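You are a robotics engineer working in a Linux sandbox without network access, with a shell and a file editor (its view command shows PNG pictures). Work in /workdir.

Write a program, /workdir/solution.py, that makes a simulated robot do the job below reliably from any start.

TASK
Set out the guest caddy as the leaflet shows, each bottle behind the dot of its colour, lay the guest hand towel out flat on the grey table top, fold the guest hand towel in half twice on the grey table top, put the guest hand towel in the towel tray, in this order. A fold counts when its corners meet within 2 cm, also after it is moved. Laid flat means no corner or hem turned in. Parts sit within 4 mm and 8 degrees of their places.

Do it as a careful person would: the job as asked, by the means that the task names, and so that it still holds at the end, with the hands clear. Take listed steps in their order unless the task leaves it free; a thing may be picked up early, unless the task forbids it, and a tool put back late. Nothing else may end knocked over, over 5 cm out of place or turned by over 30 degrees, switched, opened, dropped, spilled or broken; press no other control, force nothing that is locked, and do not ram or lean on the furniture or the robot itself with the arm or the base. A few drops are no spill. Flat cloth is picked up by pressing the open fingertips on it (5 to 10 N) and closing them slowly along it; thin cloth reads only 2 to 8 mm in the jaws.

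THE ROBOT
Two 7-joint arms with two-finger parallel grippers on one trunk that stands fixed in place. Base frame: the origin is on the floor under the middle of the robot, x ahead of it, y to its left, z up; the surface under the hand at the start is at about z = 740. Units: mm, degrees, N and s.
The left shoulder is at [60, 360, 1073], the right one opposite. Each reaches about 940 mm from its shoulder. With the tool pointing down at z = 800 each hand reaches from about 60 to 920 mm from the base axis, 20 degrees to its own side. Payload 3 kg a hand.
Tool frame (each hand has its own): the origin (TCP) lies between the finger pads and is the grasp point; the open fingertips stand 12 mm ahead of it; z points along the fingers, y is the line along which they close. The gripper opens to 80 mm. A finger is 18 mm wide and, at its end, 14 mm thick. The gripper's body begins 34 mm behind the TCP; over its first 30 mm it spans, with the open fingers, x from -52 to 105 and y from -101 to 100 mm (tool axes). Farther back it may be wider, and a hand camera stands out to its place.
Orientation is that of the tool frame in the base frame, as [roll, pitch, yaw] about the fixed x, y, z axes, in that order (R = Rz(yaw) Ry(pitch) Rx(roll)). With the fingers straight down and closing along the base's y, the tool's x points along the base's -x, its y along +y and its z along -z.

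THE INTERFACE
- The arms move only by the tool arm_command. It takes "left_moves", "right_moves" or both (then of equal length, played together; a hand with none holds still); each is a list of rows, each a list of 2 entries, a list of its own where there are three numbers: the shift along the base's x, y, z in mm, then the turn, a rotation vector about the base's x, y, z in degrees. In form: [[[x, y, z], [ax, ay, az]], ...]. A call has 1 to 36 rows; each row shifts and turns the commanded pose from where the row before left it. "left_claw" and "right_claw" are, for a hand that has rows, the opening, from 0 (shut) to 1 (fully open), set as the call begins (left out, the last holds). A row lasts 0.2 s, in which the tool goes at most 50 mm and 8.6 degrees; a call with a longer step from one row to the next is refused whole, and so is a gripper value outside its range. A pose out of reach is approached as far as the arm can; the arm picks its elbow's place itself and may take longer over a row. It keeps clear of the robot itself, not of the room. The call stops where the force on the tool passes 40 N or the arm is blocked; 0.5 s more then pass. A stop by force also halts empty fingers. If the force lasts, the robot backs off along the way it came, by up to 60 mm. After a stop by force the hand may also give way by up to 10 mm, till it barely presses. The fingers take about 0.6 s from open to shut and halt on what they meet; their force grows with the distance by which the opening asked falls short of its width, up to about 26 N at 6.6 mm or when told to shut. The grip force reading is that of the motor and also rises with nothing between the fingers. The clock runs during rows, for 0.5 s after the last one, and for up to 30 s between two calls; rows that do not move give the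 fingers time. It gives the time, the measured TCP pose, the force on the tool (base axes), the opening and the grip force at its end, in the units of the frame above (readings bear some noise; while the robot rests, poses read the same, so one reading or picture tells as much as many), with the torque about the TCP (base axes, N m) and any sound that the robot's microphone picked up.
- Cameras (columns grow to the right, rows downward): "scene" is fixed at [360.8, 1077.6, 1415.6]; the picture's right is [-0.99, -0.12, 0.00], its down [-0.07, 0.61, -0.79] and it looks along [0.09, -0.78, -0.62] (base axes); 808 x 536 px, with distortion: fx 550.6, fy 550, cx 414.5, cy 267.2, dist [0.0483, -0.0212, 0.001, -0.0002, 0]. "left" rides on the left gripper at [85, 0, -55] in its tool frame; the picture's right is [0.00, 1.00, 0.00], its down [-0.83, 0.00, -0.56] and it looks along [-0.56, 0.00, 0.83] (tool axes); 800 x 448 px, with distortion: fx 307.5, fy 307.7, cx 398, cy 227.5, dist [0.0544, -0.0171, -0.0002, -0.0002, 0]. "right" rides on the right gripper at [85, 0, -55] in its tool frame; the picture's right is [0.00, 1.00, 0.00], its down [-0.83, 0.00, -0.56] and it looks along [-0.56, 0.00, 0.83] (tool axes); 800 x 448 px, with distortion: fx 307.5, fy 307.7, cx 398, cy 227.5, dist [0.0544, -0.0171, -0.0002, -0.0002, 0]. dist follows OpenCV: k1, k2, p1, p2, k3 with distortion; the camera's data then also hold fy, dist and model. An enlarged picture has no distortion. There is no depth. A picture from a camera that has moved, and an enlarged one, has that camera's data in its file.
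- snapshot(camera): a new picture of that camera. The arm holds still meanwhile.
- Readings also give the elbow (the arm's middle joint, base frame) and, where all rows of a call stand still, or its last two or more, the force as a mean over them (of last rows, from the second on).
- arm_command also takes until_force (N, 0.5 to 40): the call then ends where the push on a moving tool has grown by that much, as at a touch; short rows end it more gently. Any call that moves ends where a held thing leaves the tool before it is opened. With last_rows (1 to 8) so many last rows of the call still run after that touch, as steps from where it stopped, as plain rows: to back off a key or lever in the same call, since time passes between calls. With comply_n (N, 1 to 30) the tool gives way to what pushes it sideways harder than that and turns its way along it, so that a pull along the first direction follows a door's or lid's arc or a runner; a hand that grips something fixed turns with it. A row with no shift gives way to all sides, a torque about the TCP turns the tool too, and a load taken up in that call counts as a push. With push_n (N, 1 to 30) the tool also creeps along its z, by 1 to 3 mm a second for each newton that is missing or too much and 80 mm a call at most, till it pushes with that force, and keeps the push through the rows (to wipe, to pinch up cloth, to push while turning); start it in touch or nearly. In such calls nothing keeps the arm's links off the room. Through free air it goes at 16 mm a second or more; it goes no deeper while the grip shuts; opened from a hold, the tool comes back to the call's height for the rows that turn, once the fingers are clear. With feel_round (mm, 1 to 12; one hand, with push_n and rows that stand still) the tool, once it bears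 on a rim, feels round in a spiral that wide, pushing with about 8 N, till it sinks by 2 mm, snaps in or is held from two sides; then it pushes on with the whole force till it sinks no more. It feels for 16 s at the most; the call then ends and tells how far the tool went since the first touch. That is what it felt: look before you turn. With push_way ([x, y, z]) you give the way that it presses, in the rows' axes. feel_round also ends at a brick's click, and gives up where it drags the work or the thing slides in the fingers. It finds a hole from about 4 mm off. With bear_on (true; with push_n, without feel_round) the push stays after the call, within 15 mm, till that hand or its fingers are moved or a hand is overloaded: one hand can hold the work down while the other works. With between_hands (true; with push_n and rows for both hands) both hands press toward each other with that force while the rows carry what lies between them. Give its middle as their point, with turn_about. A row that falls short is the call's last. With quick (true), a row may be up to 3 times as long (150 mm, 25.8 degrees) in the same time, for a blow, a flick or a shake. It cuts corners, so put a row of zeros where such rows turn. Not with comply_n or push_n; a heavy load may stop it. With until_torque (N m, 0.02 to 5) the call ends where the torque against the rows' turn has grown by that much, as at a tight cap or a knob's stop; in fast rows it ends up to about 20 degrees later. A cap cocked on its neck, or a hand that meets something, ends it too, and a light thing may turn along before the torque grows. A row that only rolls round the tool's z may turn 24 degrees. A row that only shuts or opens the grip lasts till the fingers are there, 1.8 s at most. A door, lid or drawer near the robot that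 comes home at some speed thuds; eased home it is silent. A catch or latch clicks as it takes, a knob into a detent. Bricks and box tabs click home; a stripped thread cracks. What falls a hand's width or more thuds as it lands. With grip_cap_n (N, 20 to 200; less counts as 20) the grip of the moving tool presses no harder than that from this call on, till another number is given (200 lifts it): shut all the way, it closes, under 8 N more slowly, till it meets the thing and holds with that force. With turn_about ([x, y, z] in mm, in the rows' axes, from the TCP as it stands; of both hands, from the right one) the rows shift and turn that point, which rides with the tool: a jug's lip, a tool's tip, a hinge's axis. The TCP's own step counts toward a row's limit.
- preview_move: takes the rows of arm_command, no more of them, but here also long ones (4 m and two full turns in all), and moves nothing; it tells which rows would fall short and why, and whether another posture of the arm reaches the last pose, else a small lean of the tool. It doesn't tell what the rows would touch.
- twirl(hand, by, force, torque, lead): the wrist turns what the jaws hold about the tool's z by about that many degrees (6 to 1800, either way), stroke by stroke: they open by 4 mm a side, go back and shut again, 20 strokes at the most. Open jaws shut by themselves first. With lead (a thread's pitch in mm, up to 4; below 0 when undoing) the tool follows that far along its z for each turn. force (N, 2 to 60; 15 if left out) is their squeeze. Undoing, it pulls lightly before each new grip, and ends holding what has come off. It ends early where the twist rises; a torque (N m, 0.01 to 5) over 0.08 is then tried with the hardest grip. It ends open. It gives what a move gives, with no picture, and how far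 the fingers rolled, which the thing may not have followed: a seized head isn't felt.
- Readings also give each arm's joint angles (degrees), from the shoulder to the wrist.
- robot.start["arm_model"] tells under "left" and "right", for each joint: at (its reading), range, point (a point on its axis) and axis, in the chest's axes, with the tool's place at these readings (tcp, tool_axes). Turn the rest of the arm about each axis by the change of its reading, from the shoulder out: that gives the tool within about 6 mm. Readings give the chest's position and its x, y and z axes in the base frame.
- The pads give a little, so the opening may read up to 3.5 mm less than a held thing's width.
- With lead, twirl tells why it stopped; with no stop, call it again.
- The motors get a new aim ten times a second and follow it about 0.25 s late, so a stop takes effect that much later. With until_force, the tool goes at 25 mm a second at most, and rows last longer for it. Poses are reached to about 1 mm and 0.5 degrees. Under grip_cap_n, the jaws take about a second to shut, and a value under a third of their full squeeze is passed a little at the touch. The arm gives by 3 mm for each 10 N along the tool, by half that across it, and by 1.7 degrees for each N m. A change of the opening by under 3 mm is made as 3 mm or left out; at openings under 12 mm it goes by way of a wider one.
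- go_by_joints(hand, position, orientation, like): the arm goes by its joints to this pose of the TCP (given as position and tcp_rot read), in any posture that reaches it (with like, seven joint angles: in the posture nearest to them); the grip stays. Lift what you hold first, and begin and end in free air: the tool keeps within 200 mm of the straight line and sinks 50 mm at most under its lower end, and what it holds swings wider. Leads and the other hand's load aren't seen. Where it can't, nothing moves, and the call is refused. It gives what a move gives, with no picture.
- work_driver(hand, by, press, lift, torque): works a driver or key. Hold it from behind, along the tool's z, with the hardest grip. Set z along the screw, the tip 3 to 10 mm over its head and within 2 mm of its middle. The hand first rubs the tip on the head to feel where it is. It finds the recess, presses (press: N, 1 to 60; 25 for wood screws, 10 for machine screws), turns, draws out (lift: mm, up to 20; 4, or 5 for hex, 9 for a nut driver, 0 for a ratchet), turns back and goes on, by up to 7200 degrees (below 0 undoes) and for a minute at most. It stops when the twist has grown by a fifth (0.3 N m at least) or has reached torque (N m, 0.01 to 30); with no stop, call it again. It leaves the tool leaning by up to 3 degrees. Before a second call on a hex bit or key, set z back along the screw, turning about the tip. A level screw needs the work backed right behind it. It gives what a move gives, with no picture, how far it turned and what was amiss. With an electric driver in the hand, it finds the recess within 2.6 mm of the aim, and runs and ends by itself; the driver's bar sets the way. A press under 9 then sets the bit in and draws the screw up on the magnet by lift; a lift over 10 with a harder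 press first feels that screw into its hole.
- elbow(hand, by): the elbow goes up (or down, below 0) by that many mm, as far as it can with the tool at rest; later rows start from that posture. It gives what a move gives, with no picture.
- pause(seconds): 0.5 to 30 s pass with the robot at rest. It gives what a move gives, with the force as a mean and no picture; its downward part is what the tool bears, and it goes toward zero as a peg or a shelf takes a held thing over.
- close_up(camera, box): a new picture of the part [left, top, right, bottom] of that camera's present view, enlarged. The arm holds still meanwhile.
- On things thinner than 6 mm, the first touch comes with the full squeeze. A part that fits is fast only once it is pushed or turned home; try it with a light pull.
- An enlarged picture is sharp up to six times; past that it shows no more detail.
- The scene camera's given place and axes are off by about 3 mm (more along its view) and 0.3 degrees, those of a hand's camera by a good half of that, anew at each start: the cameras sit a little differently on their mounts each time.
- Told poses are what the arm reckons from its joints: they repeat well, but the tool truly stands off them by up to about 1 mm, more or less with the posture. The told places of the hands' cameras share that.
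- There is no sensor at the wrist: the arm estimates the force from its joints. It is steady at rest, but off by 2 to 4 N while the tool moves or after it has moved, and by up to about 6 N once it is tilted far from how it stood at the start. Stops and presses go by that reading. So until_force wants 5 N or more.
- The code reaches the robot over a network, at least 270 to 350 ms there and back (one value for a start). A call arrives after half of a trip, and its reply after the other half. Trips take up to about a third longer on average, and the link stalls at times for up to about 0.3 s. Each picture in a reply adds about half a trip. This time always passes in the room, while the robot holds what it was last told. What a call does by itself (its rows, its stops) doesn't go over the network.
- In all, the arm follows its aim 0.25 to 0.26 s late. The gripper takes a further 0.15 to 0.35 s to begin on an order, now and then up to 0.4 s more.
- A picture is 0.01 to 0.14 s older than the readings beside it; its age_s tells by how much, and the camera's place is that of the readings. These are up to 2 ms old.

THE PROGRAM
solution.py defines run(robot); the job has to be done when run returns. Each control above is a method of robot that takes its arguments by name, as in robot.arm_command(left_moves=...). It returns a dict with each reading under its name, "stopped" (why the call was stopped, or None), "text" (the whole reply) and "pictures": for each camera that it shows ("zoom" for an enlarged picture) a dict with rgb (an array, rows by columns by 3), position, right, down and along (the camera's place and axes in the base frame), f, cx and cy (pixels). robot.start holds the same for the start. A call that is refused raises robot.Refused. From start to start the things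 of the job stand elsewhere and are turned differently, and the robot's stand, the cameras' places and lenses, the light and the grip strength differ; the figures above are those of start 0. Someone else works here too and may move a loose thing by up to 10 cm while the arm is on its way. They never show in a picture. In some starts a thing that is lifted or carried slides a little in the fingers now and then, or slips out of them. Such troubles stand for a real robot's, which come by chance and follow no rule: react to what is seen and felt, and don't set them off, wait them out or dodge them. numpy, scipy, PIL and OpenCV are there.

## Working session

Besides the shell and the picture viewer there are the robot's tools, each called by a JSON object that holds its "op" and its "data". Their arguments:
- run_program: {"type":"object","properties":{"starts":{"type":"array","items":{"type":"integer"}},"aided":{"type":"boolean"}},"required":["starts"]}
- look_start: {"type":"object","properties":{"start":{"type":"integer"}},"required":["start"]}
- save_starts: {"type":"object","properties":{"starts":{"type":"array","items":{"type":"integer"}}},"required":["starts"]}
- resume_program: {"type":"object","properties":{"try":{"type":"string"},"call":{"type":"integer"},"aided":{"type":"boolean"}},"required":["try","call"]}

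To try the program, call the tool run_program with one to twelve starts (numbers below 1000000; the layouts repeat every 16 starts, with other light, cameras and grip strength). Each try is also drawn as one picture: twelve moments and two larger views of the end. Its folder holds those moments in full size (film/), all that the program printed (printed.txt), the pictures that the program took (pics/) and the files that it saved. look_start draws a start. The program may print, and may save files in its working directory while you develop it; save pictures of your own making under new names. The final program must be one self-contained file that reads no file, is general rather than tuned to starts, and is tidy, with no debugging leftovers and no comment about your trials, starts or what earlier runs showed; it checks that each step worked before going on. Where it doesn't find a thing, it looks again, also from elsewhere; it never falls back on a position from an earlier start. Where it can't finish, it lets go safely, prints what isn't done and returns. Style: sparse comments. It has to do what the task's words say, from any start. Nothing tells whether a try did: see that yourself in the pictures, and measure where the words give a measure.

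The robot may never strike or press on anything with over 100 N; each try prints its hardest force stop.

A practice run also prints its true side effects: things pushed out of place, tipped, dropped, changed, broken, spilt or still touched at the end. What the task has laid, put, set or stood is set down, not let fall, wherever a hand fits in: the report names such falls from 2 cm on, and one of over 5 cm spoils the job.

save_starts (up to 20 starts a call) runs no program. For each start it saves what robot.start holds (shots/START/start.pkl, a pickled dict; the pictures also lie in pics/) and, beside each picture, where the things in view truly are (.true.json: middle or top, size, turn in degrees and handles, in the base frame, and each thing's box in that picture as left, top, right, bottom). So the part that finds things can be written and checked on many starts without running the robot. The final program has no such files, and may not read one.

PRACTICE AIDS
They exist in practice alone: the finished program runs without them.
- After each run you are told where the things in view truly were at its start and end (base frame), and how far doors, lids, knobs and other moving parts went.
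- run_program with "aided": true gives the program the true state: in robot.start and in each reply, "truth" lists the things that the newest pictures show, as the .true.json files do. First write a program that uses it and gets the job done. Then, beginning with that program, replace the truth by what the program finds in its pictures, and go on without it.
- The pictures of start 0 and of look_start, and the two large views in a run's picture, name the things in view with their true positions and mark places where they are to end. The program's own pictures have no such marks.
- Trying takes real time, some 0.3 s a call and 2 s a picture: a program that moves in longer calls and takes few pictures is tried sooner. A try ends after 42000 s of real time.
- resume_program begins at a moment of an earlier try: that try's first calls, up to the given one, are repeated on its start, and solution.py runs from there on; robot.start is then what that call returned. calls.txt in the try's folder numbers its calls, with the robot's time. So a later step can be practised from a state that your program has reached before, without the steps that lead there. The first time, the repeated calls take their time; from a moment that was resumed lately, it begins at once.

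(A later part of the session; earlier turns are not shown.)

{"op": "run_program", "data": {"starts": [9,25,41,57,11,27,43,59,0,16,32,75], "aided": true}}

```text
start 9: the program ran to its end; ended at 50 s after 18 calls; force stops 0; side effects: none; picture: runs/011_start9/film.png
truly, at the start (base frame, mm): guest shampoo bottle middle [537.0, -326.0, 786.0], turned -88.0 degrees; guest conditioner bottle middle [518.0, -406.0, 786.0], turned -104.0 degrees; guest lotion bottle middle [649.0, -196.0, 786.0], turned -76.0 degrees; guest beaker middle [404.0, -519.0, 783.0], turned -141.0 degrees; guest soap dish middle [461.0, -320.0, 748.0], turned -79.0 degrees; guest soap middle [451.0, -432.0, 751.0], turned -84.0 degrees; guest toothbrush middle [380.0, -380.0, 761.0], turned -10.0 degrees; guest hand towel middle [541.0, -4.0, 762.0], its own corners [[577.0, -67.0, 743.0], [646.0, 13.0, 743.0], [619.0, 90.0, 743.0], [368.0, 39.0, 750.0]], 31% lying open; grey table top top [688.0, 0.0, 740.0], turned -90.0 degrees; towel tray top [629.0, 373.0, 746.0], turned -69.0 degrees; guest caddy middle [642.0, -360.0, 757.0], turned -90.0 degrees; toothbrush rest middle [386.0, -357.0, 749.0], turned -100.0 degrees; towel tray middle [629.0, 373.0, 757.0], turned -69.0 degrees; caddy leaflet middle [885.0, -298.0, 873.0], turned -94.0 degrees
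truly, at the end (base frame, mm): guest shampoo bottle middle [537.0, -326.0, 786.0], turned -88.0 degrees; guest conditioner bottle middle [518.0, -406.0, 786.0], turned -104.0 degrees; guest lotion bottle middle [649.0, -196.0, 786.0], turned -76.0 degrees; guest beaker middle [404.0, -519.0, 783.0], turned -141.0 degrees; guest soap dish middle [461.0, -320.0, 748.0], turned -79.0 degrees; guest soap middle [451.0, -432.0, 751.0], turned -84.0 degrees; guest toothbrush middle [380.0, -380.0, 761.0], turned -10.0 degrees; guest hand towel middle [642.0, 123.0, 751.0], its own corners [[723.0, 77.0, 743.0], [715.0, 190.0, 743.0], [389.0, 151.0, 756.0], [633.0, 134.0, 743.0]], 43% lying open; grey table top top [688.0, 0.0, 740.0], turned -90.0 degrees; towel tray top [629.0, 373.0, 746.0], turned -69.0 degrees; toothbrush rest middle [386.0, -357.0, 749.0], turned -100.0 degrees; guest caddy middle [642.0, -360.0, 757.0], turned -90.0 degrees

start 25: the program ran to its end; ended at 104 s after 44 calls; force stops 1, the hardest at 40 N; side effects: none; picture: runs/011_start25/film.png
truly, at the start (base frame, mm): guest shampoo bottle middle [537.0, -326.0, 786.0], turned -88.0 degrees; guest conditioner bottle middle [518.0, -406.0, 786.0], turned -104.0 degrees; guest lotion bottle middle [649.0, -196.0, 786.0], turned -76.0 degrees; guest beaker middle [404.0, -519.0, 783.0], turned -141.0 degrees; guest soap dish middle [461.0, -320.0, 748.0], turned -79.0 degrees; guest soap middle [451.0, -432.0, 751.0], turned -84.0 degrees; guest toothbrush middle [380.0, -380.0, 761.0], turned -10.0 degrees; guest hand towel middle [541.0, -4.0, 762.0], its own corners [[577.0, -67.0, 743.0], [646.0, 13.0, 743.0], [619.0, 90.0, 743.0], [368.0, 39.0, 750.0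]], 31% lying open; grey table top top [688.0, 0.0, 740.0], turned -90.0 degrees; towel tray top [629.0, 373.0, 746.0], turned -69.0 degrees; toothbrush rest middle [386.0, -357.0, 749.0], turned -100.0 degrees; guest caddy middle [642.0, -360.0, 757.0], turned -90.0 degrees; towel tray middle [629.0, 373.0, 757.0], turned -69.0 degrees
truly, at the end (base frame, mm): guest shampoo bottle middle [537.0, -326.0, 786.0], turned -88.0 degrees; guest conditioner bottle middle [518.0, -406.0, 786.0], turned -104.0 degrees; guest lotion bottle middle [649.0, -196.0, 786.0], turned -76.0 degrees; guest beaker middle [404.0, -519.0, 783.0], turned -141.0 degrees; guest soap dish middle [461.0, -320.0, 748.0], turned -79.0 degrees; guest soap middle [451.0, -432.0, 751.0], turned -84.0 degrees; guest toothbrush middle [380.0, -380.0, 761.0], turned -10.0 degrees; guest hand towel middle [697.0, 30.0, 746.0], its own corners [[797.0, -111.0, 749.0], [794.0, 180.0, 743.0], [786.0, 174.0, 749.0], [795.0, -109.0, 756.0]], 51% lying open; grey table top top [688.0, 0.0, 740.0], turned -90.0 degrees; towel tray top [629.0, 373.0, 746.0], turned -69.0 degrees; toothbrush rest middle [386.0, -357.0, 749.0], turned -100.0 degrees; guest caddy middle [642.0, -360.0, 757.0], turned -90.0 degrees; towel tray middle [629.0, 373.0, 757.0], turned -69.0 degrees; caddy leaflet middle [905.0, -301.0, 873.0], turned -99.0 degrees

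start 41: the program ran to its end; ended at 96 s after 43 calls; force stops 0; side effects: none; picture: runs/011_start41/film.png
truly, at the start (base frame, mm): guest shampoo bottle middle [537.0, -326.0, 786.0], turned -88.0 degrees; guest conditioner bottle middle [518.0, -406.0, 786.0], turned -104.0 degrees; guest lotion bottle middle [649.0, -196.0, 786.0], turned -76.0 degrees; guest beaker middle [404.0, -519.0, 783.0], turned -141.0 degrees; guest soap dish middle [461.0, -320.0, 748.0], turned -79.0 degrees; guest soap middle [451.0, -432.0, 751.0], turned -84.0 degrees; guest toothbrush middle [380.0, -380.0, 761.0], turned -10.0 degrees; guest hand towel middle [541.0, -4.0, 762.0], its own corners [[577.0, -67.0, 743.0], [646.0, 13.0, 743.0], [619.0, 90.0, 743.0], [368.0, 39.0, 750.0]], 31% lying open; grey table top top [688.0, 0.0, 740.0], turned -90.0 degrees; towel tray top [629.0, 373.0, 746.0], turned -69.0 degrees; toothbrush rest middle [386.0, -357.0, 749.0], turned -100.0 degrees; guest caddy middle [642.0, -360.0, 757.0], turned -90.0 degrees; towel tray middle [629.0, 373.0, 757.0], turned -69.0 degrees
truly, at the end (base frame, mm): guest shampoo bottle middle [537.0, -326.0, 786.0], turned -88.0 degrees; guest conditioner bottle middle [518.0, -406.0, 786.0], turned -104.0 degrees; guest lotion bottle middle [649.0, -196.0, 786.0], turned -76.0 degrees; guest beaker middle [404.0, -519.0, 783.0], turned -141.0 degrees; guest soap dish middle [461.0, -320.0, 748.0], turned -79.0 degrees; guest soap middle [451.0, -432.0, 751.0], turned -84.0 degrees; guest toothbrush middle [380.0, -380.0, 761.0], turned -10.0 degrees; guest hand towel middle [679.0, 4.0, 749.0], its own corners [[816.0, -117.0, 743.0], [787.0, 178.0, 743.0],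 [573.0, 60.0, 759.0], [802.0, -105.0, 750.0]], 54% lying open; grey table top top [688.0, 0.0, 740.0], turned -90.0 degrees; towel tray top [629.0, 373.0, 746.0], turned -69.0 degrees; toothbrush rest middle [386.0, -357.0, 749.0], turned -100.0 degrees; guest caddy middle [642.0, -360.0, 757.0], turned -90.0 degrees; towel tray middle [629.0, 373.0, 757.0], turned -69.0 degrees; caddy leaflet middle [906.0, -302.0, 873.0], turned -99.0 degrees

start 57: the program ran to its end; ended at 106 s after 44 calls; force stops 1, the hardest at 47 N; side effects: none; picture: runs/011_start57/film.png
truly, at the start (base frame, mm): guest shampoo bottle middle [537.0, -326.0, 786.0], turned -88.0 degrees; guest conditioner bottle middle [518.0, -406.0, 786.0], turned -104.0 degrees; guest lotion bottle middle [649.0, -196.0, 786.0], turned -76.0 degrees; guest beaker middle [404.0, -519.0, 783.0], turned -141.0 degrees; guest soap dish middle [461.0, -320.0, 748.0], turned -79.0 degrees; guest soap middle [451.0, -432.0, 751.0], turned -84.0 degrees; guest toothbrush middle [380.0, -381.0, 761.0], turned -10.0 degrees; guest hand towel middle [541.0, -5.0, 762.0], its own corners [[577.0, -67.0, 743.0], [646.0, 13.0, 743.0], [619.0, 90.0, 743.0], [368.0, 38.0, 750.0]], 31% lying open; grey table top top [688.0, 0.0, 740.0], turned -90.0 degrees; towel tray top [629.0, 373.0, 746.0], turned -69.0 degrees; guest caddy middle [642.0, -360.0, 757.0], turned -90.0 degrees; toothbrush rest middle [385.0, -357.0, 749.0], turned -100.0 degrees; towel tray middle [629.0, 373.0, 757.0], turned -69.0 degrees; caddy leaflet middle [885.0, -298.0, 873.0], turned -94.0 degrees
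truly, at the end (base frame, mm): guest shampoo bottle middle [537.0, -326.0, 786.0], turned -88.0 degrees; guest conditioner bottle middle [518.0, -406.0, 786.0], turned -104.0 degrees; guest lotion bottle middle [649.0, -196.0, 786.0], turned -76.0 degrees; guest beaker middle [404.0, -519.0, 783.0], turned -141.0 degrees; guest soap dish middle [461.0, -320.0, 748.0], turned -79.0 degrees; guest soap middle [451.0, -432.0, 751.0], turned -84.0 degrees; guest toothbrush middle [380.0, -381.0, 761.0], turned -10.0 degrees; guest hand towel middle [680.0, 52.0, 746.0], its own corners [[804.0, -74.0, 743.0], [745.0, 214.0, 743.0], [749.0, 213.0, 752.0], [804.0, -74.0, 752.0]], 51% lying open; grey table top top [688.0, 0.0, 740.0], turned -90.0 degrees; towel tray top [629.0, 373.0, 746.0], turned -69.0 degrees; toothbrush rest middle [385.0, -357.0, 749.0], turned -100.0 degrees; guest caddy middle [642.0, -360.0, 757.0], turned -90.0 degrees; towel tray middle [629.0, 373.0, 757.0], turned -69.0 degrees; caddy leaflet middle [895.0, -300.0, 873.0], turned -97.0 degrees

start 11: the program ran to its end; ended at 113 s after 51 calls; force stops 0; side effects: none; picture: runs/011_start11/film.png
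truly, at the start (base frame, mm): guest shampoo bottle middle [463.0, -386.0, 786.0], turned -68.0 degrees; guest conditioner bottle middle [537.0, -498.0, 786.0], turned 90.0 degrees; guest lotion bottle middle [633.0, -244.0, 786.0], turned -102.0 degrees; guest beaker middle [435.0, -598.0, 783.0], turned -54.0 degrees; guest soap dish middle [478.0, -240.0, 748.0], turned -113.0 degrees; guest soap middle [613.0, -631.0, 751.0], turned 162.0 degrees; guest toothbrush middle [398.0, -417.0, 761.0], turned -5.0 degrees; guest hand towel middle [600.0, -21.0, 762.0], its own corners [[631.0, -82.0, 743.0], [697.0, -12.0, 743.0], [682.0, 71.0, 743.0], [441.0, 39.0, 752.0]], 29% lying open; grey table top top [688.0, -50.0, 740.0], turned -90.0 degrees; towel tray top [575.0, 299.0, 746.0], turned -113.0 degrees; guest caddy middle [642.0, -410.0, 757.0], turned -90.0 degrees; toothbrush rest middle [401.0, -393.0, 749.0], turned -95.0 degrees; towel tray middle [575.0, 299.0, 757.0], turned -113.0 degrees; caddy leaflet middle [870.0, -447.0, 873.0], turned -94.0 degrees
truly, at the end (base frame, mm): guest shampoo bottle middle [463.0, -386.0, 786.0], turned -68.0 degrees; guest conditioner bottle middle [537.0, -498.0, 786.0], turned 90.0 degrees; guest lotion bottle middle [633.0, -244.0, 786.0], turned -102.0 degrees; guest beaker middle [435.0, -598.0, 783.0], turned -54.0 degrees; guest soap dish middle [478.0, -240.0, 748.0], turned -113.0 degrees; guest soap middle [613.0, -631.0, 751.0], turned 162.0 degrees; guest toothbrush middle [398.0, -417.0, 761.0], turned -5.0 degrees; guest hand towel middle [561.0, -40.0, 743.0], its own corners [[767.0, -184.0, 743.0], [764.0, 111.0, 743.0], [351.0, 94.0, 746.0], [358.0, -180.0, 754.0]], 100% lying open; grey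 table top top [688.0, -50.0, 740.0], turned -90.0 degrees; toothbrush rest middle [401.0, -393.0, 749.0], turned -95.0 degrees; towel tray middle [575.0, 299.0, 757.0], turned -113.0 degrees; guest caddy middle [642.0, -410.0, 757.0], turned -90.0 degrees

start 27: the program ran to its end; ended at 101 s after 44 calls; force stops 0; side effects: none; picture: runs/011_start27/film.png
truly, at the start (base frame, mm): guest shampoo bottle middle [463.0, -386.0, 786.0], turned -68.0 degrees; guest conditioner bottle middle [537.0, -498.0, 786.0], turned 90.0 degrees; guest lotion bottle middle [633.0, -244.0, 786.0], turned -102.0 degrees; guest beaker middle [435.0, -598.0, 783.0], turned -54.0 degrees; guest soap dish middle [478.0, -240.0, 748.0], turned -113.0 degrees; guest soap middle [613.0, -631.0, 751.0], turned 162.0 degrees; guest toothbrush middle [398.0, -417.0, 761.0], turned -5.0 degrees; guest hand towel middle [600.0, -21.0, 762.0], its own corners [[631.0, -82.0, 743.0], [697.0, -12.0, 743.0], [682.0, 71.0, 743.0], [441.0, 39.0, 752.0]], 29% lying open; grey table top top [688.0, -50.0, 740.0], turned -90.0 degrees; towel tray top [575.0, 299.0, 746.0], turned -113.0 degrees; towel tray middle [575.0, 299.0, 757.0], turned -113.0 degrees; toothbrush rest middle [401.0, -393.0, 749.0], turned -95.0 degrees; guest caddy middle [642.0, -410.0, 757.0], turned -90.0 degrees
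truly, at the end (base frame, mm): guest shampoo bottle middle [463.0, -386.0, 786.0], turned -68.0 degrees; guest conditioner bottle middle [537.0, -498.0, 786.0], turned 90.0 degrees; guest lotion bottle middle [633.0, -244.0, 786.0], turned -102.0 degrees; guest beaker middle [435.0, -598.0, 783.0], turned -54.0 degrees; guest soap dish middle [478.0, -240.0, 748.0], turned -113.0 degrees; guest soap middle [613.0, -631.0, 751.0], turned 162.0 degrees; guest toothbrush middle [398.0, -417.0, 761.0], turned -5.0 degrees; guest hand towel middle [684.0, -39.0, 746.0], its own corners [[785.0, -182.0, 743.0], [772.0, 110.0, 743.0], [761.0, 107.0, 749.0], [793.0, -177.0, 759.0]], 50% lying open; grey table top top [688.0, -50.0, 740.0], turned -90.0 degrees; towel tray top [575.0, 299.0, 746.0], turned -113.0 degrees; toothbrush rest middle [401.0, -393.0, 749.0], turned -95.0 degrees; guest caddy middle [642.0, -410.0, 757.0], turned -90.0 degrees; towel tray middle [575.0, 299.0, 757.0], turned -113.0 degrees; caddy leaflet middle [870.0, -447.0, 873.0], turned -94.0 degrees

start 43: the program ran to its end; ended at 102 s after 44 calls; force stops 0; side effects: none; picture: runs/011_start43/film.png
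truly, at the start (base frame, mm): guest shampoo bottle middle [463.0, -386.0, 786.0], turned -68.0 degrees; guest conditioner bottle middle [537.0, -498.0, 786.0], turned 90.0 degrees; guest lotion bottle middle [633.0, -244.0, 786.0], turned -102.0 degrees; guest beaker middle [435.0, -598.0, 783.0], turned -54.0 degrees; guest soap dish middle [478.0, -240.0, 748.0], turned -113.0 degrees; guest soap middle [613.0, -631.0, 751.0], turned 162.0 degrees; guest toothbrush middle [398.0, -417.0, 761.0], turned -5.0 degrees; guest hand towel middle [600.0, -21.0, 762.0], its own corners [[631.0, -82.0, 743.0], [697.0, -12.0, 743.0], [682.0, 71.0, 743.0], [441.0, 39.0, 752.0]], 29% lying open; grey table top top [688.0, -50.0, 740.0], turned -90.0 degrees; towel tray top [575.0, 299.0, 746.0], turned -113.0 degrees; toothbrush rest middle [401.0, -393.0, 749.0], turned -95.0 degrees; towel tray middle [575.0, 299.0, 757.0], turned -113.0 degrees; guest caddy middle [642.0, -410.0, 757.0], turned -90.0 degrees
truly, at the end (base frame, mm): guest shampoo bottle middle [463.0, -386.0, 786.0], turned -68.0 degrees; guest conditioner bottle middle [537.0, -498.0, 786.0], turned 90.0 degrees; guest lotion bottle middle [633.0, -244.0, 786.0], turned -102.0 degrees; guest beaker middle [435.0, -598.0, 783.0], turned -54.0 degrees; guest soap dish middle [478.0, -240.0, 748.0], turned -113.0 degrees; guest soap middle [613.0, -631.0, 751.0], turned 162.0 degrees; guest toothbrush middle [398.0, -417.0, 761.0], turned -5.0 degrees; guest hand towel middle [687.0, -21.0, 746.0], its own corners [[785.0, -170.0, 743.0], [787.0, 127.0, 743.0], [783.0, 113.0, 758.0], [782.0, -162.0, 759.0]], 53% lying open; grey table top top [688.0, -50.0, 740.0], turned -90.0 degrees; towel tray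 top [575.0, 299.0, 746.0], turned -113.0 degrees; toothbrush rest middle [401.0, -393.0, 749.0], turned -95.0 degrees; guest caddy middle [642.0, -410.0, 757.0], turned -90.0 degrees; towel tray middle [575.0, 299.0, 757.0], turned -113.0 degrees

start 59: the program ran to its end; ended at 98 s after 42 calls; force stops 0; side effects: none; picture: runs/011_start59/film.png
truly, at the start (base frame, mm): guest shampoo bottle middle [463.0, -386.0, 786.0], turned -68.0 degrees; guest conditioner bottle middle [537.0, -498.0, 786.0], turned 90.0 degrees; guest lotion bottle middle [633.0, -244.0, 786.0], turned -102.0 degrees; guest beaker middle [435.0, -598.0, 783.0], turned -54.0 degrees; guest soap dish middle [478.0, -240.0, 748.0], turned -113.0 degrees; guest soap middle [613.0, -631.0, 751.0], turned 162.0 degrees; guest toothbrush middle [398.0, -417.0, 761.0], turned -5.0 degrees; guest hand towel middle [600.0, -21.0, 762.0], its own corners [[631.0, -81.0, 743.0], [697.0, -11.0, 743.0], [682.0, 72.0, 743.0], [441.0, 40.0, 752.0]], 29% lying open; grey table top top [688.0, -50.0, 740.0], turned -90.0 degrees; towel tray top [575.0, 300.0, 746.0], turned -113.0 degrees; toothbrush rest middle [401.0, -393.0, 749.0], turned -95.0 degrees; guest caddy middle [642.0, -410.0, 757.0], turned -90.0 degrees
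truly, at the end (base frame, mm): guest shampoo bottle middle [463.0, -386.0, 786.0], turned -68.0 degrees; guest conditioner bottle middle [537.0, -498.0, 786.0], turned 90.0 degrees; guest lotion bottle middle [633.0, -244.0, 786.0], turned -102.0 degrees; guest beaker middle [435.0, -598.0, 783.0], turned -54.0 degrees; guest soap dish middle [478.0, -240.0, 748.0], turned -113.0 degrees; guest soap middle [613.0, -631.0, 751.0], turned 162.0 degrees; guest toothbrush middle [398.0, -417.0, 761.0], turned -5.0 degrees; guest hand towel middle [687.0, -37.0, 746.0], its own corners [[818.0, -165.0, 743.0], [779.0, 129.0, 743.0], [736.0, 105.0, 749.0], [794.0, -173.0, 749.0]], 54% lying open; grey table top top [688.0, -50.0, 740.0], turned -90.0 degrees; towel tray top [575.0, 300.0, 746.0], turned -113.0 degrees; toothbrush rest middle [401.0, -393.0, 749.0], turned -95.0 degrees; guest caddy middle [642.0, -410.0, 757.0], turned -90.0 degrees; towel tray middle [575.0, 300.0, 757.0], turned -113.0 degrees; caddy leaflet middle [875.0, -452.0, 873.0], turned -95.0 degrees

start 0: the program ran to its end; ended at 73 s after 28 calls; force stops 0; side effects: none; picture: runs/011_start0/film.png
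truly, at the start (base frame, mm): guest shampoo bottle middle [392.0, -57.0, 786.0], turned -105.0 degrees; guest conditioner bottle middle [401.0, -124.0, 786.0], turned -81.0 degrees; guest lotion bottle middle [530.0, 4.0, 786.0], turned 49.0 degrees; guest beaker middle [419.0, -332.0, 783.0], turned 76.0 degrees; guest soap dish middle [416.0, -207.0, 748.0], turned -90.0 degrees; guest soap middle [389.0, 15.0, 751.0], turned -128.0 degrees; guest toothbrush middle [327.0, -206.0, 761.0], turned -6.0 degrees; guest hand towel middle [465.0, 258.0, 761.0], its own corners [[486.0, 194.0, 743.0], [562.0, 260.0, 743.0], [552.0, 345.0, 743.0], [307.0, 329.0, 744.0]], 29% lying open; grey table top top [638.0, 200.0, 740.0], turned -90.0 degrees; towel tray top [495.0, 592.0, 746.0], turned -86.0 degrees; toothbrush rest middle [331.0, -182.0, 749.0], turned -96.0 degrees; guest caddy middle [592.0, -160.0, 757.0], turned -90.0 degrees; towel tray middle [495.0, 592.0, 757.0], turned -86.0 degrees
truly, at the end (base frame, mm): guest shampoo bottle middle [392.0, -57.0, 786.0], turned -105.0 degrees; guest conditioner bottle middle [401.0, -124.0, 786.0], turned -81.0 degrees; guest lotion bottle middle [530.0, 4.0, 786.0], turned 49.0 degrees; guest beaker middle [419.0, -332.0, 783.0], turned 76.0 degrees; guest soap dish middle [416.0, -207.0, 748.0], turned -90.0 degrees; guest soap middle [389.0, 15.0, 751.0], turned -128.0 degrees; guest toothbrush middle [327.0, -206.0, 761.0], turned -6.0 degrees; guest hand towel middle [507.0, 279.0, 750.0], its own corners [[732.0, 265.0, 743.0], [519.0, 424.0, 743.0], [372.0, 343.0, 743.0], [428.0, 56.0, 743.0]], 65% lying open; grey table top top [638.0, 200.0, 740.0], turned -90.0 degrees; towel tray top [495.0, 592.0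, 746.0], turned -86.0 degrees; toothbrush rest middle [331.0, -182.0, 749.0], turned -96.0 degrees; guest caddy middle [592.0, -160.0, 757.0], turned -90.0 degrees; caddy leaflet middle [829.0, -127.0, 873.0], turned -99.0 degrees

start 16: the program ran to its end; ended at 96 s after 44 calls; force stops 1, the hardest at 53 N; side effects: none; picture: runs/011_start16/film.png
truly, at the start (base frame, mm): guest shampoo bottle middle [392.0, -57.0, 786.0], turned -105.0 degrees; guest conditioner bottle middle [401.0, -124.0, 786.0], turned -81.0 degrees; guest lotion bottle middle [530.0, 4.0, 786.0], turned 49.0 degrees; guest beaker middle [419.0, -332.0, 783.0], turned 76.0 degrees; guest soap dish middle [416.0, -207.0, 748.0], turned -90.0 degrees; guest soap middle [389.0, 15.0, 751.0], turned -128.0 degrees; guest toothbrush middle [327.0, -206.0, 761.0], turned -6.0 degrees; guest hand towel middle [465.0, 258.0, 761.0], its own corners [[486.0, 194.0, 743.0], [562.0, 260.0, 743.0], [552.0, 345.0, 743.0], [307.0, 329.0, 744.0]], 29% lying open; grey table top top [638.0, 200.0, 740.0], turned -90.0 degrees; towel tray top [495.0, 592.0, 746.0], turned -86.0 degrees; guest caddy middle [592.0, -160.0, 757.0], turned -90.0 degrees; caddy leaflet middle [829.0, -127.0, 873.0], turned -99.0 degrees; towel tray middle [495.0, 592.0, 757.0], turned -86.0 degrees; toothbrush rest middle [331.0, -182.0, 749.0], turned -96.0 degrees
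truly, at the end (base frame, mm): guest shampoo bottle middle [392.0, -57.0, 786.0], turned -105.0 degrees; guest conditioner bottle middle [401.0, -124.0, 786.0], turned -81.0 degrees; guest lotion bottle middle [530.0, 4.0, 786.0], turned 49.0 degrees; guest beaker middle [419.0, -332.0, 783.0], turned 76.0 degrees; guest soap dish middle [416.0, -207.0, 748.0], turned -90.0 degrees; guest soap middle [389.0, 15.0, 751.0], turned -128.0 degrees; guest toothbrush middle [327.0, -206.0, 761.0], turned -6.0 degrees; guest hand towel middle [603.0, 260.0, 746.0], its own corners [[656.0, 112.0, 743.0], [674.0, 406.0, 743.0], [670.0, 402.0, 755.0], [666.0, 117.0, 763.0]], 50% lying open; grey table top top [638.0, 200.0, 740.0], turned -90.0 degrees; towel tray top [495.0, 592.0, 746.0], turned -86.0 degrees; toothbrush rest middle [331.0, -182.0, 749.0], turned -96.0 degrees; guest caddy middle [592.0, -160.0, 757.0], turned -90.0 degrees; caddy leaflet middle [829.0, -127.0, 873.0], turned -99.0 degrees; towel tray middle [495.0, 592.0, 757.0], turned -86.0 degrees

start 32: the program ran to its end; ended at 112 s after 55 calls; force stops 2, the hardest at 40 N; side effects: none; picture: runs/011_start32/film.png
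truly, at the start (base frame, mm): guest shampoo bottle middle [392.0, -57.0, 786.0], turned -105.0 degrees; guest conditioner bottle middle [401.0, -124.0, 786.0], turned -81.0 degrees; guest lotion bottle middle [530.0, 3.0, 786.0], turned 49.0 degrees; guest beaker middle [419.0, -332.0, 783.0], turned 76.0 degrees; guest soap dish middle [416.0, -207.0, 748.0], turned -90.0 degrees; guest soap middle [389.0, 14.0, 751.0], turned -128.0 degrees; guest toothbrush middle [327.0, -206.0, 761.0], turned -6.0 degrees; guest hand towel middle [465.0, 258.0, 761.0], its own corners [[486.0, 194.0, 743.0], [562.0, 259.0, 743.0], [553.0, 345.0, 743.0], [307.0, 329.0, 744.0]], 29% lying open; grey table top top [638.0, 200.0, 740.0], turned -90.0 degrees; towel tray top [496.0, 592.0, 746.0], turned -86.0 degrees; guest caddy middle [592.0, -160.0, 757.0], turned -90.0 degrees; caddy leaflet middle [829.0, -127.0, 873.0], turned -99.0 degrees; towel tray middle [496.0, 592.0, 757.0], turned -86.0 degrees; toothbrush rest middle [330.0, -182.0, 749.0], turned -96.0 degrees
truly, at the end (base frame, mm): guest shampoo bottle middle [392.0, -57.0, 786.0], turned -105.0 degrees; guest conditioner bottle middle [401.0, -124.0, 786.0], turned -81.0 degrees; guest lotion bottle middle [530.0, 3.0, 786.0], turned 49.0 degrees; guest beaker middle [419.0, -332.0, 783.0], turned 76.0 degrees; guest soap dish middle [416.0, -207.0, 748.0], turned -90.0 degrees; guest soap middle [389.0, 14.0, 751.0], turned -128.0 degrees; guest toothbrush middle [327.0, -206.0, 761.0], turned -6.0 degrees; guest hand towel middle [568.0, 215.0, 748.0], its own corners [[657.0, 74.0, 743.0], [665.0, 370.0, 743.0], [405.0, 258.0, 743.0], [640.0, 100.0, 764.0]], 58% lying open; grey table top top [638.0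, 200.0, 740.0], turned -90.0 degrees; towel tray top [496.0, 592.0, 746.0], turned -86.0 degrees; toothbrush rest middle [330.0, -182.0, 749.0], turned -96.0 degrees; guest caddy middle [592.0, -160.0, 757.0], turned -90.0 degrees; caddy leaflet middle [829.0, -127.0, 873.0], turned -99.0 degrees; towel tray middle [496.0, 592.0, 757.0], turned -86.0 degrees

start 75: the program ran to its end; ended at 102 s after 44 calls; force stops 1, the hardest at 48 N; side effects: none; picture: runs/011_start75/film.png
truly, at the start (base frame, mm): guest shampoo bottle middle [463.0, -386.0, 786.0], turned -68.0 degrees; guest conditioner bottle middle [537.0, -498.0, 786.0], turned 90.0 degrees; guest lotion bottle middle [633.0, -244.0, 786.0], turned -102.0 degrees; guest beaker middle [435.0, -598.0, 783.0], turned -54.0 degrees; guest soap dish middle [478.0, -240.0, 748.0], turned -113.0 degrees; guest soap middle [613.0, -631.0, 751.0], turned 162.0 degrees; guest toothbrush middle [398.0, -417.0, 761.0], turned -5.0 degrees; guest hand towel middle [600.0, -21.0, 762.0], its own corners [[631.0, -81.0, 743.0], [697.0, -11.0, 743.0], [682.0, 72.0, 743.0], [441.0, 40.0, 752.0]], 29% lying open; grey table top top [688.0, -50.0, 740.0], turned -90.0 degrees; towel tray top [575.0, 300.0, 746.0], turned -113.0 degrees; towel tray middle [575.0, 300.0, 757.0], turned -113.0 degrees; guest caddy middle [642.0, -410.0, 757.0], turned -90.0 degrees; toothbrush rest middle [401.0, -393.0, 749.0], turned -95.0 degrees; caddy leaflet middle [871.0, -447.0, 873.0], turned -94.0 degrees
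truly, at the end (base frame, mm): guest shampoo bottle middle [463.0, -386.0, 786.0], turned -68.0 degrees; guest conditioner bottle middle [537.0, -498.0, 786.0], turned 90.0 degrees; guest lotion bottle middle [633.0, -244.0, 786.0], turned -102.0 degrees; guest beaker middle [435.0, -598.0, 783.0], turned -54.0 degrees; guest soap dish middle [478.0, -240.0, 748.0], turned -113.0 degrees; guest soap middle [613.0, -631.0, 751.0], turned 162.0 degrees; guest toothbrush middle [398.0, -417.0, 761.0], turned -5.0 degrees; guest hand towel middle [697.0, -44.0, 746.0], its own corners [[793.0, -193.0, 743.0], [795.0, 104.0, 743.0], [794.0, 95.0, 749.0], [803.0, -186.0, 747.0]], 51% lying open; grey table top top [688.0, -50.0, 740.0], turned -90.0 degrees; towel tray top [575.0, 300.0, 746.0], turned -113.0 degrees; toothbrush rest middle [401.0, -393.0, 749.0], turned -95.0 degrees; guest caddy middle [642.0, -410.0, 757.0], turned -90.0 degrees; towel tray middle [575.0, 300.0, 757.0], turned -113.0 degrees; caddy leaflet middle [871.0, -447.0, 873.0], turned -94.0 degrees
```

```bash
cd /workdir; for d in runs/011_*; do echo == $d; grep -E "laid|TEST|GAPS|ERR1|PRESS|STOP|NOTE|UNRE" $d/log.txt | tail -n +3 | sed "s/'left'//; s/'right'//; s/stopped in //; s/; the comm.*//; s/(the read.*//; s/\[\[.*\]\],//" | cut -c1-190; done
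```

```text
== runs/011_start0
  PRESS 39.9 [(761.1, [-0.1, -1.1, 9.2])] [(761.3, [-3.4, -1.8, 9.7])] -> [0.0] [2.8]
  PRESS 50.5 [(760.7, [-1.9, 1.1, 9.8])] [(761.1, [-1.9, -1.6, 9.8])] -> [3.1] [26.2]
laid 556 72.7 ( 0.65, 777.0)
== runs/011_start11
laid 371 52.2 ( 0.97, 755.0)
TEST {: ('B', 28, 0, 6), : ('B', 28, 8, 6)}
  PRESS 65.0 [(755.7, [0.4, 0.3, 4.9]), (757.3, [-1.4, -0.6, 5.6])] [(755.8, [1.6, 1.2, 5.1]), (754.7, [-1.9, 1.6, 5.5])] -> [2.4, 2.4] [22.4, 22.0]
  GAPS [2.4, 2.4]
TEST {: ('B', 28, 8, 10), : ('B', 40, 0, 10)}
  PRESS 83.2 [(756.6, [0.7, 1.0, 9.2]), (755.2, [-1.7, -0.2, 7.4])] [(754.7, [0.8, -1.9, 10.4]), (755.6, [0.0, 1.2, 9.6])] -> [0.0, 3.8] [26.5, 22.3]
  STOP 84.6 row 3 (left hand): the held thing left the tool
  GAPS [0.0, 3.5]
TEST {: ('B', 28, 8, 10), : ('B', 40, 0, 10)}
  PRESS 103.4 [(756.7, [-1.1, 2.0, 10.7]), (755.3, [-2.2, -1.6, 8.3])] [(754.5, [1.3, -1.7, 10.4]), (755.6, [-1.7, 1.9, 10.5])] -> [0.0, 4.9] [6.5, 22.5]
  GAPS [0.0, 4.9]
== runs/011_start16
laid 336 48.6 ( 0.9, 753.0)
TEST {: ('C', 28, 8, 10), : ('C', 20, 0, 10)}
  STOP 61.6 row 1 (left hand): the force on the tool passed its limit at 53 N 
  PRESS 61.6 [(757.0, [-0.4, 0.3, 9.6]), (755.6, [-1.2, 0.5, 9.5])] [(756.9, [1.8, 0.9, 1.2]), (756.2, [-0.3, 0.5, 3.9])] -> [39.4, 17.9] [0.2, 0.0]
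  GAPS [39.8, 2.0]
TEST {: ('C', 20, 0, 6), : ('C', 38, 8, 6)}
  PRESS 79.6 [(756.2, [-0.6, 0.4, 4.6]), (757.8, [-2.6, -0.1, 6.4])] [(756.6, [-0.4, -0.4, 4.9]), (756.6, [-1.7, 1.5, 5.8])] -> [2.7, 3.9] [20.0, 20.2]
  GAPS [2.7, 3.1]
ERR1 {: ('C', 20, 0, 6), : ('C', 38, 8, 6)} 752 60 left [-4.1 -3.9] right [10.1 -4.8]
== runs/011_start25
laid 346 52.0 ( 0.98, 756.0)
TEST {: ('C', 20, 8, 6), : ('C', 38, 8, 6)}
  PRESS 67.6 [(756.6, [-1.1, 0.4, 7.5]), (757.4, [-2.0, -0.4, 5.9])] [(758.5, [-0.5, 1.3, 8.2]), (754.4, [-0.6, -0.9, 5.8])] -> [4.6, 2.3] [17.7, 22.4]
  GAPS [2.9, 2.3]
TEST {: ('C', 28, 0, 10), : ('C', 20, 8, 10)}
  PRESS 86.5 [(755.7, [-0.1, 1.2, 5.9]), (755.9, [-0.3, -3.8, 11.4])] [(755.4, [1.2, 1.6, 9.7]), (755.4, [0.1, -1.2, 9.7])] -> [4.4, 2.7] [23.2, 22.7]
  GAPS [4.2, 2.7]
  STOP 93.9 row 19 (right hand): the force on the tool passed its limit at 40 N 
ERR1 {: ('C', 28, 0, 10), : ('C', 20, 8, 10)} 752 30 left [-8.3 -5.6] right [-1.9 -2.1]
== runs/011_start27
laid 354 51.0 ( 0.98, 753.0)
TEST {: ('C', 20, 8, 6), : ('C', 38, 0, 6)}
  PRESS 64.8 [(756.5, [-0.1, 0.8, 9.2]), (755.9, [0.7, 0.2, 5.2])] [(755.9, [-0.3, -0.2, 5.3]), (755.7, [1.8, 1.0, 5.4])] -> [5.8, 4.3] [18.0, 23.7]
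  GAPS [2.9, 4.3]
TEST {: ('C', 20, 8, 6), : ('C', 38, 8, 6)}
  PRESS 82.4 [(756.5, [0.5, 0.2, 6.4]), (758.0, [1.9, 1.9, 5.6])] [(756.5, [0.5, -0.7, 6.5]), (755.5, [2.0, 0.7, 6.4])] -> [4.7, 4.3] [20.5, 24.2]
  GAPS [2.9, 4.3]
  NOTE 100.5 left hand out of reach, approached as far as the arm can row 16 (row 16: the arm is stretched; short by 12.0 mm and 6.0 degrees)
ERR1 {: ('C', 20, 8, 6), : ('C', 38, 8, 6)} 752 60 left [-10.9  -3.4] right [ 7.8 -5.3]
== runs/011_start32
laid 332 47.0 ( 0.91, 760.0)
TEST {: ('C', 20, 8, 6), : ('C', 28, 0, 6)}
  STOP 60.7 row 1 (left hand): the force on the tool passed its limit at 40 N 
  PRESS 60.7 [(756.4, [-1.4, 1.0, 5.0]), (755.7, [0.5, -1.6, 6.3])] [(755.6, [-1.6, -0.1, 0.2]), (756.8, [1.5, 0.0, 2.7])] -> [23.1, 14.8] [0.2, 0.9]
  GAPS [23.1, 2.9]
TEST {: ('C', 28, 0, 6), : ('C', 38, 0, 6)}
  NOTE 72.6 left hand out of reach, approached as far as the arm can row 2 (row 2: the arm would meet the other arm; short by 40.0 mm and 4.0 degrees)
  PRESS 78.0 [(836.9, [-0.2, 0.0, -1.2]), (797.4, [2.0, -1.1, 0.5])] [(824.8, [-0.6, -0.1, 0.9]), (783.4, [1.6, -0.7, 1.2])] -> [0.0, 0.0] [0.0, 8.5]
  GAPS [0.0, 0.0]
TEST {: ('C', 20, 8, 10), : ('C', 28, 0, 10)}
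  STOP 93.6 row 1 (left hand): the force on the tool passed its limit at 40 N 
  PRESS 93.6 [(756.6, [-3.6, -2.2, 9.3]), (755.6, [0.0, -0.6, 9.3])] [(756.1, [-2.4, 0.0, -0.7]), (757.0, [-2.8, 1.0, 1.0])] -> [31.6, 20.4] [0.0, 1.2]
  GAPS [31.6, 3.1]
ERR1 {: ('C', 20, 8, 10), : ('C', 28, 0, 10)} 752 60 left [-243.3 -144.7] right [-20.2 -23.6]
== runs/011_start41
laid 291 47.8 ( 0.99, 753.0)
TEST {: ('C', 38, 8, 10), : ('C', 38, 8, 10)}
  PRESS 62.4 [(757.3, [-0.6, 0.1, 9.2]), (757.5, [0.3, -1.5, 9.0])] [(754.3, [-2.9, 1.2, 10.7]), (755.0, [1.0, 0.4, 9.4])] -> [3.4, 2.7] [5.1, 22.0]
  GAPS [3.1, 2.2]
TEST {: ('C', 20, 8, 6), : ('C', 38, 8, 6)}
  PRESS 79.7 [(756.7, [0.0, 1.3, 2.9]), (757.8, [1.5, -0.1, 4.8])] [(755.4, [-1.3, 0.9, 6.4]), (756.1, [0.1, -0.6, 5.8])] -> [2.4, 2.7] [21.7, 22.5]
  GAPS [2.4, 2.7]
  STOP 84.0 row 3 (left hand): the held thing left the tool
ERR1 {: ('C', 20, 8, 6), : ('C', 38, 8, 6)} 760 60 left [-216.3 -113.6] right [-13.8 -12.3]
== runs/011_start43
laid 336 51.8 ( 0.97, 759.0)
TEST {: ('C', 20, 8, 6), : ('C', 28, 0, 6)}
  PRESS 65.5 [(756.1, [-2.4, 2.6, 8.0]), (755.9, [-2.7, 1.2, 4.6])] [(755.4, [-2.8, 2.0, 6.3]), (756.3, [-1.2, 1.6, 6.0])] -> [3.5, 10.2] [22.8, 18.1]
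  GAPS [2.4, 3.4]
TEST {: ('C', 20, 0, 6), : ('C', 28, 8, 6)}
  PRESS 83.8 [(755.5, [-3.6, 1.0, 4.6]), (757.1, [-0.7, -0.6, 7.2])] [(756.3, [-2.4, 0.8, 8.3]), (754.7, [-0.7, -0.2, 10.3])] -> [5.0, 3.2] [22.2, 23.4]
  GAPS [4.5, 3.0]
  NOTE 101.2 left hand out of reach, approached as far as the arm can row 17 (row 17: the arm is stretched; short by 12.0 mm and 6.0 degrees)
ERR1 {: ('C', 20, 0, 6), : ('C', 28, 8, 6)} 760 30 left [ -4. -14.] right [-3. -8.]
== runs/011_start57
laid 359 55.4 ( 0.92, 769.0)
TEST {: ('B', 40, 8, 6), : ('B', 28, 0, 6)}
  PRESS 71.9 [(757.9, [0.7, 1.3, 6.1]), (755.6, [-1.3, -1.8, 5.9])] [(755.6, [-0.4, 0.4, 5.8]), (756.0, [-0.6, -0.1, 6.4])] -> [2.6, 2.9] [21.3, 21.9]
  GAPS [2.6, 2.9]
TEST {: ('B', 28, 8, 10), : ('B', 40, 8, 10)}
  STOP 89.6 row 4 (right hand): the force on the tool passed its limit at 47 N 
  PRESS 89.6 [(757.2, [-0.4, 4.5, 7.7]), (757.6, [0.2, -0.6, 9.4])] [(755.9, [1.5, -1.6, 5.0]), (756.3, [0.7, 1.7, 0.8])] -> [2.9, 2.9] [21.8, 21.7]
  GAPS [2.9, 2.9]
ERR1 {: ('B', 28, 8, 10), : ('B', 40, 8, 10)} 760 30 left [ 3.8 -1.7] right [0. 0.]
== runs/011_start59
laid 370 53.0 ( 0.96, 756.0)
TEST {: ('B', 40, 8, 6), : ('B', 40, 8, 6)}
  PRESS 65.5 [(757.8, [-1.8, 1.0, 4.9]), (757.7, [-0.5, 0.5, 4.1])] [(755.2, [-0.9, 0.3, 5.3]), (755.4, [0.7, 0.7, 7.0])] -> [2.9, 2.9] [20.5, 19.7]
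  GAPS [2.9, 2.5]
TEST {: ('B', 28, 8, 6), : ('B', 28, 0, 6)}
  PRESS 80.7 [(756.9, [-2.2, 1.5, 7.4]), (755.7, [-1.2, -1.4, 6.3])] [(755.5, [-0.6, -2.6, 6.7]), (755.7, [0.8, 2.7, 7.7])] -> [2.5, 2.9] [20.1, 19.9]
  GAPS [2.5, 2.9]
  STOP 87.9 row 16 (left hand): the held thing left the tool
  NOTE 96.9 left hand out of reach, approached as far as the arm can row 10 (row 10: the arm is stretched; short by 11.0 mm and 3.0 degrees)
ERR1 {: ('B', 28, 8, 6), : ('B', 28, 0, 6)} 760 30 left [-43. -24.] right [-24.   8.]
== runs/011_start75
laid 316 52.8 ( 0.99, 751.0)
TEST {: ('C', 38, 8, 10), : ('C', 20, 0, 10)}
  STOP 65.2 row 1 (left hand): the force on the tool passed its limit at 48 N 
  PRESS 65.2 [(757.7, [-0.2, 3.4, 9.3]), (755.1, [-3.4, -0.5, 9.4])] [(755.6, [-1.4, 1.0, 1.3]), (756.6, [-2.3, 0.8, 3.7])] -> [10.7, 2.0] [0.1, 21.4]
  GAPS [3.1, 2.0]
TEST {: ('C', 28, 8, 6), : ('C', 38, 0, 6)}
  PRESS 83.2 [(757.3, [-0.8, 1.4, 7.6]), (755.5, [-1.1, 0.7, 2.1])] [(755.5, [-1.9, 1.1, 6.1]), (755.2, [-0.9, 0.5, 7.6])] -> [2.9, 4.1] [22.1, 22.4]
  GAPS [2.7, 4.1]
  NOTE 100.8 left hand out of reach, approached as far as the arm can row 15 (row 15: the arm is stretched; short by 3.0 mm and 2.0 degrees)
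ERR1 {: ('C', 28, 8, 6), : ('C', 38, 0, 6)} 760 60 left [-0.5 -9. ] right [ 9.6 -7.5]
== runs/011_start9
  PRESS 28.7 [(754.9, [-0.4, 1.7, 8.1])] [(755.5, [-2.9, 1.4, 9.5])] -> [5.2] [22.9]
laid 275 49.8 ( 0.43, 771.0)
```

```bash
cd /workdir; python - <<'EOF'
import glob,cv2,numpy as np,re,os
rows=[]
for s in (25,41,57,27,43,59,16,75):
    d=f'runs/011_start{s}'; fs=sorted(glob.glob(d+'/pics/*.png'))
    R=[f for f in fs if 'right' in f and '000' not in f]
    ims=[]
    for r in R[-2:]:
        l=fs[fs.index(r)-1]
        for f in (l,r): ims.append(cv2.imread(f)[200:448,260:540])
    ims.append(cv2.resize(cv2.imread(fs[-2])[100:448,150:650],(356,248)))
    ims.append(cv2.resize(cv2.imread(fs[-1])[80:400,200:600],(310,248)))
    im=np.hstack(ims); cv2.putText(im,str(s),(5,20),0,.7,(0,0,255),2); rows.append(im)
cv2.imwrite('dev/a.png',cv2.resize(np.vstack(rows),None,fx=.85,fy=.85,interpolation=cv2.INTER_AREA))
EOF
```

```text
(no output)
```

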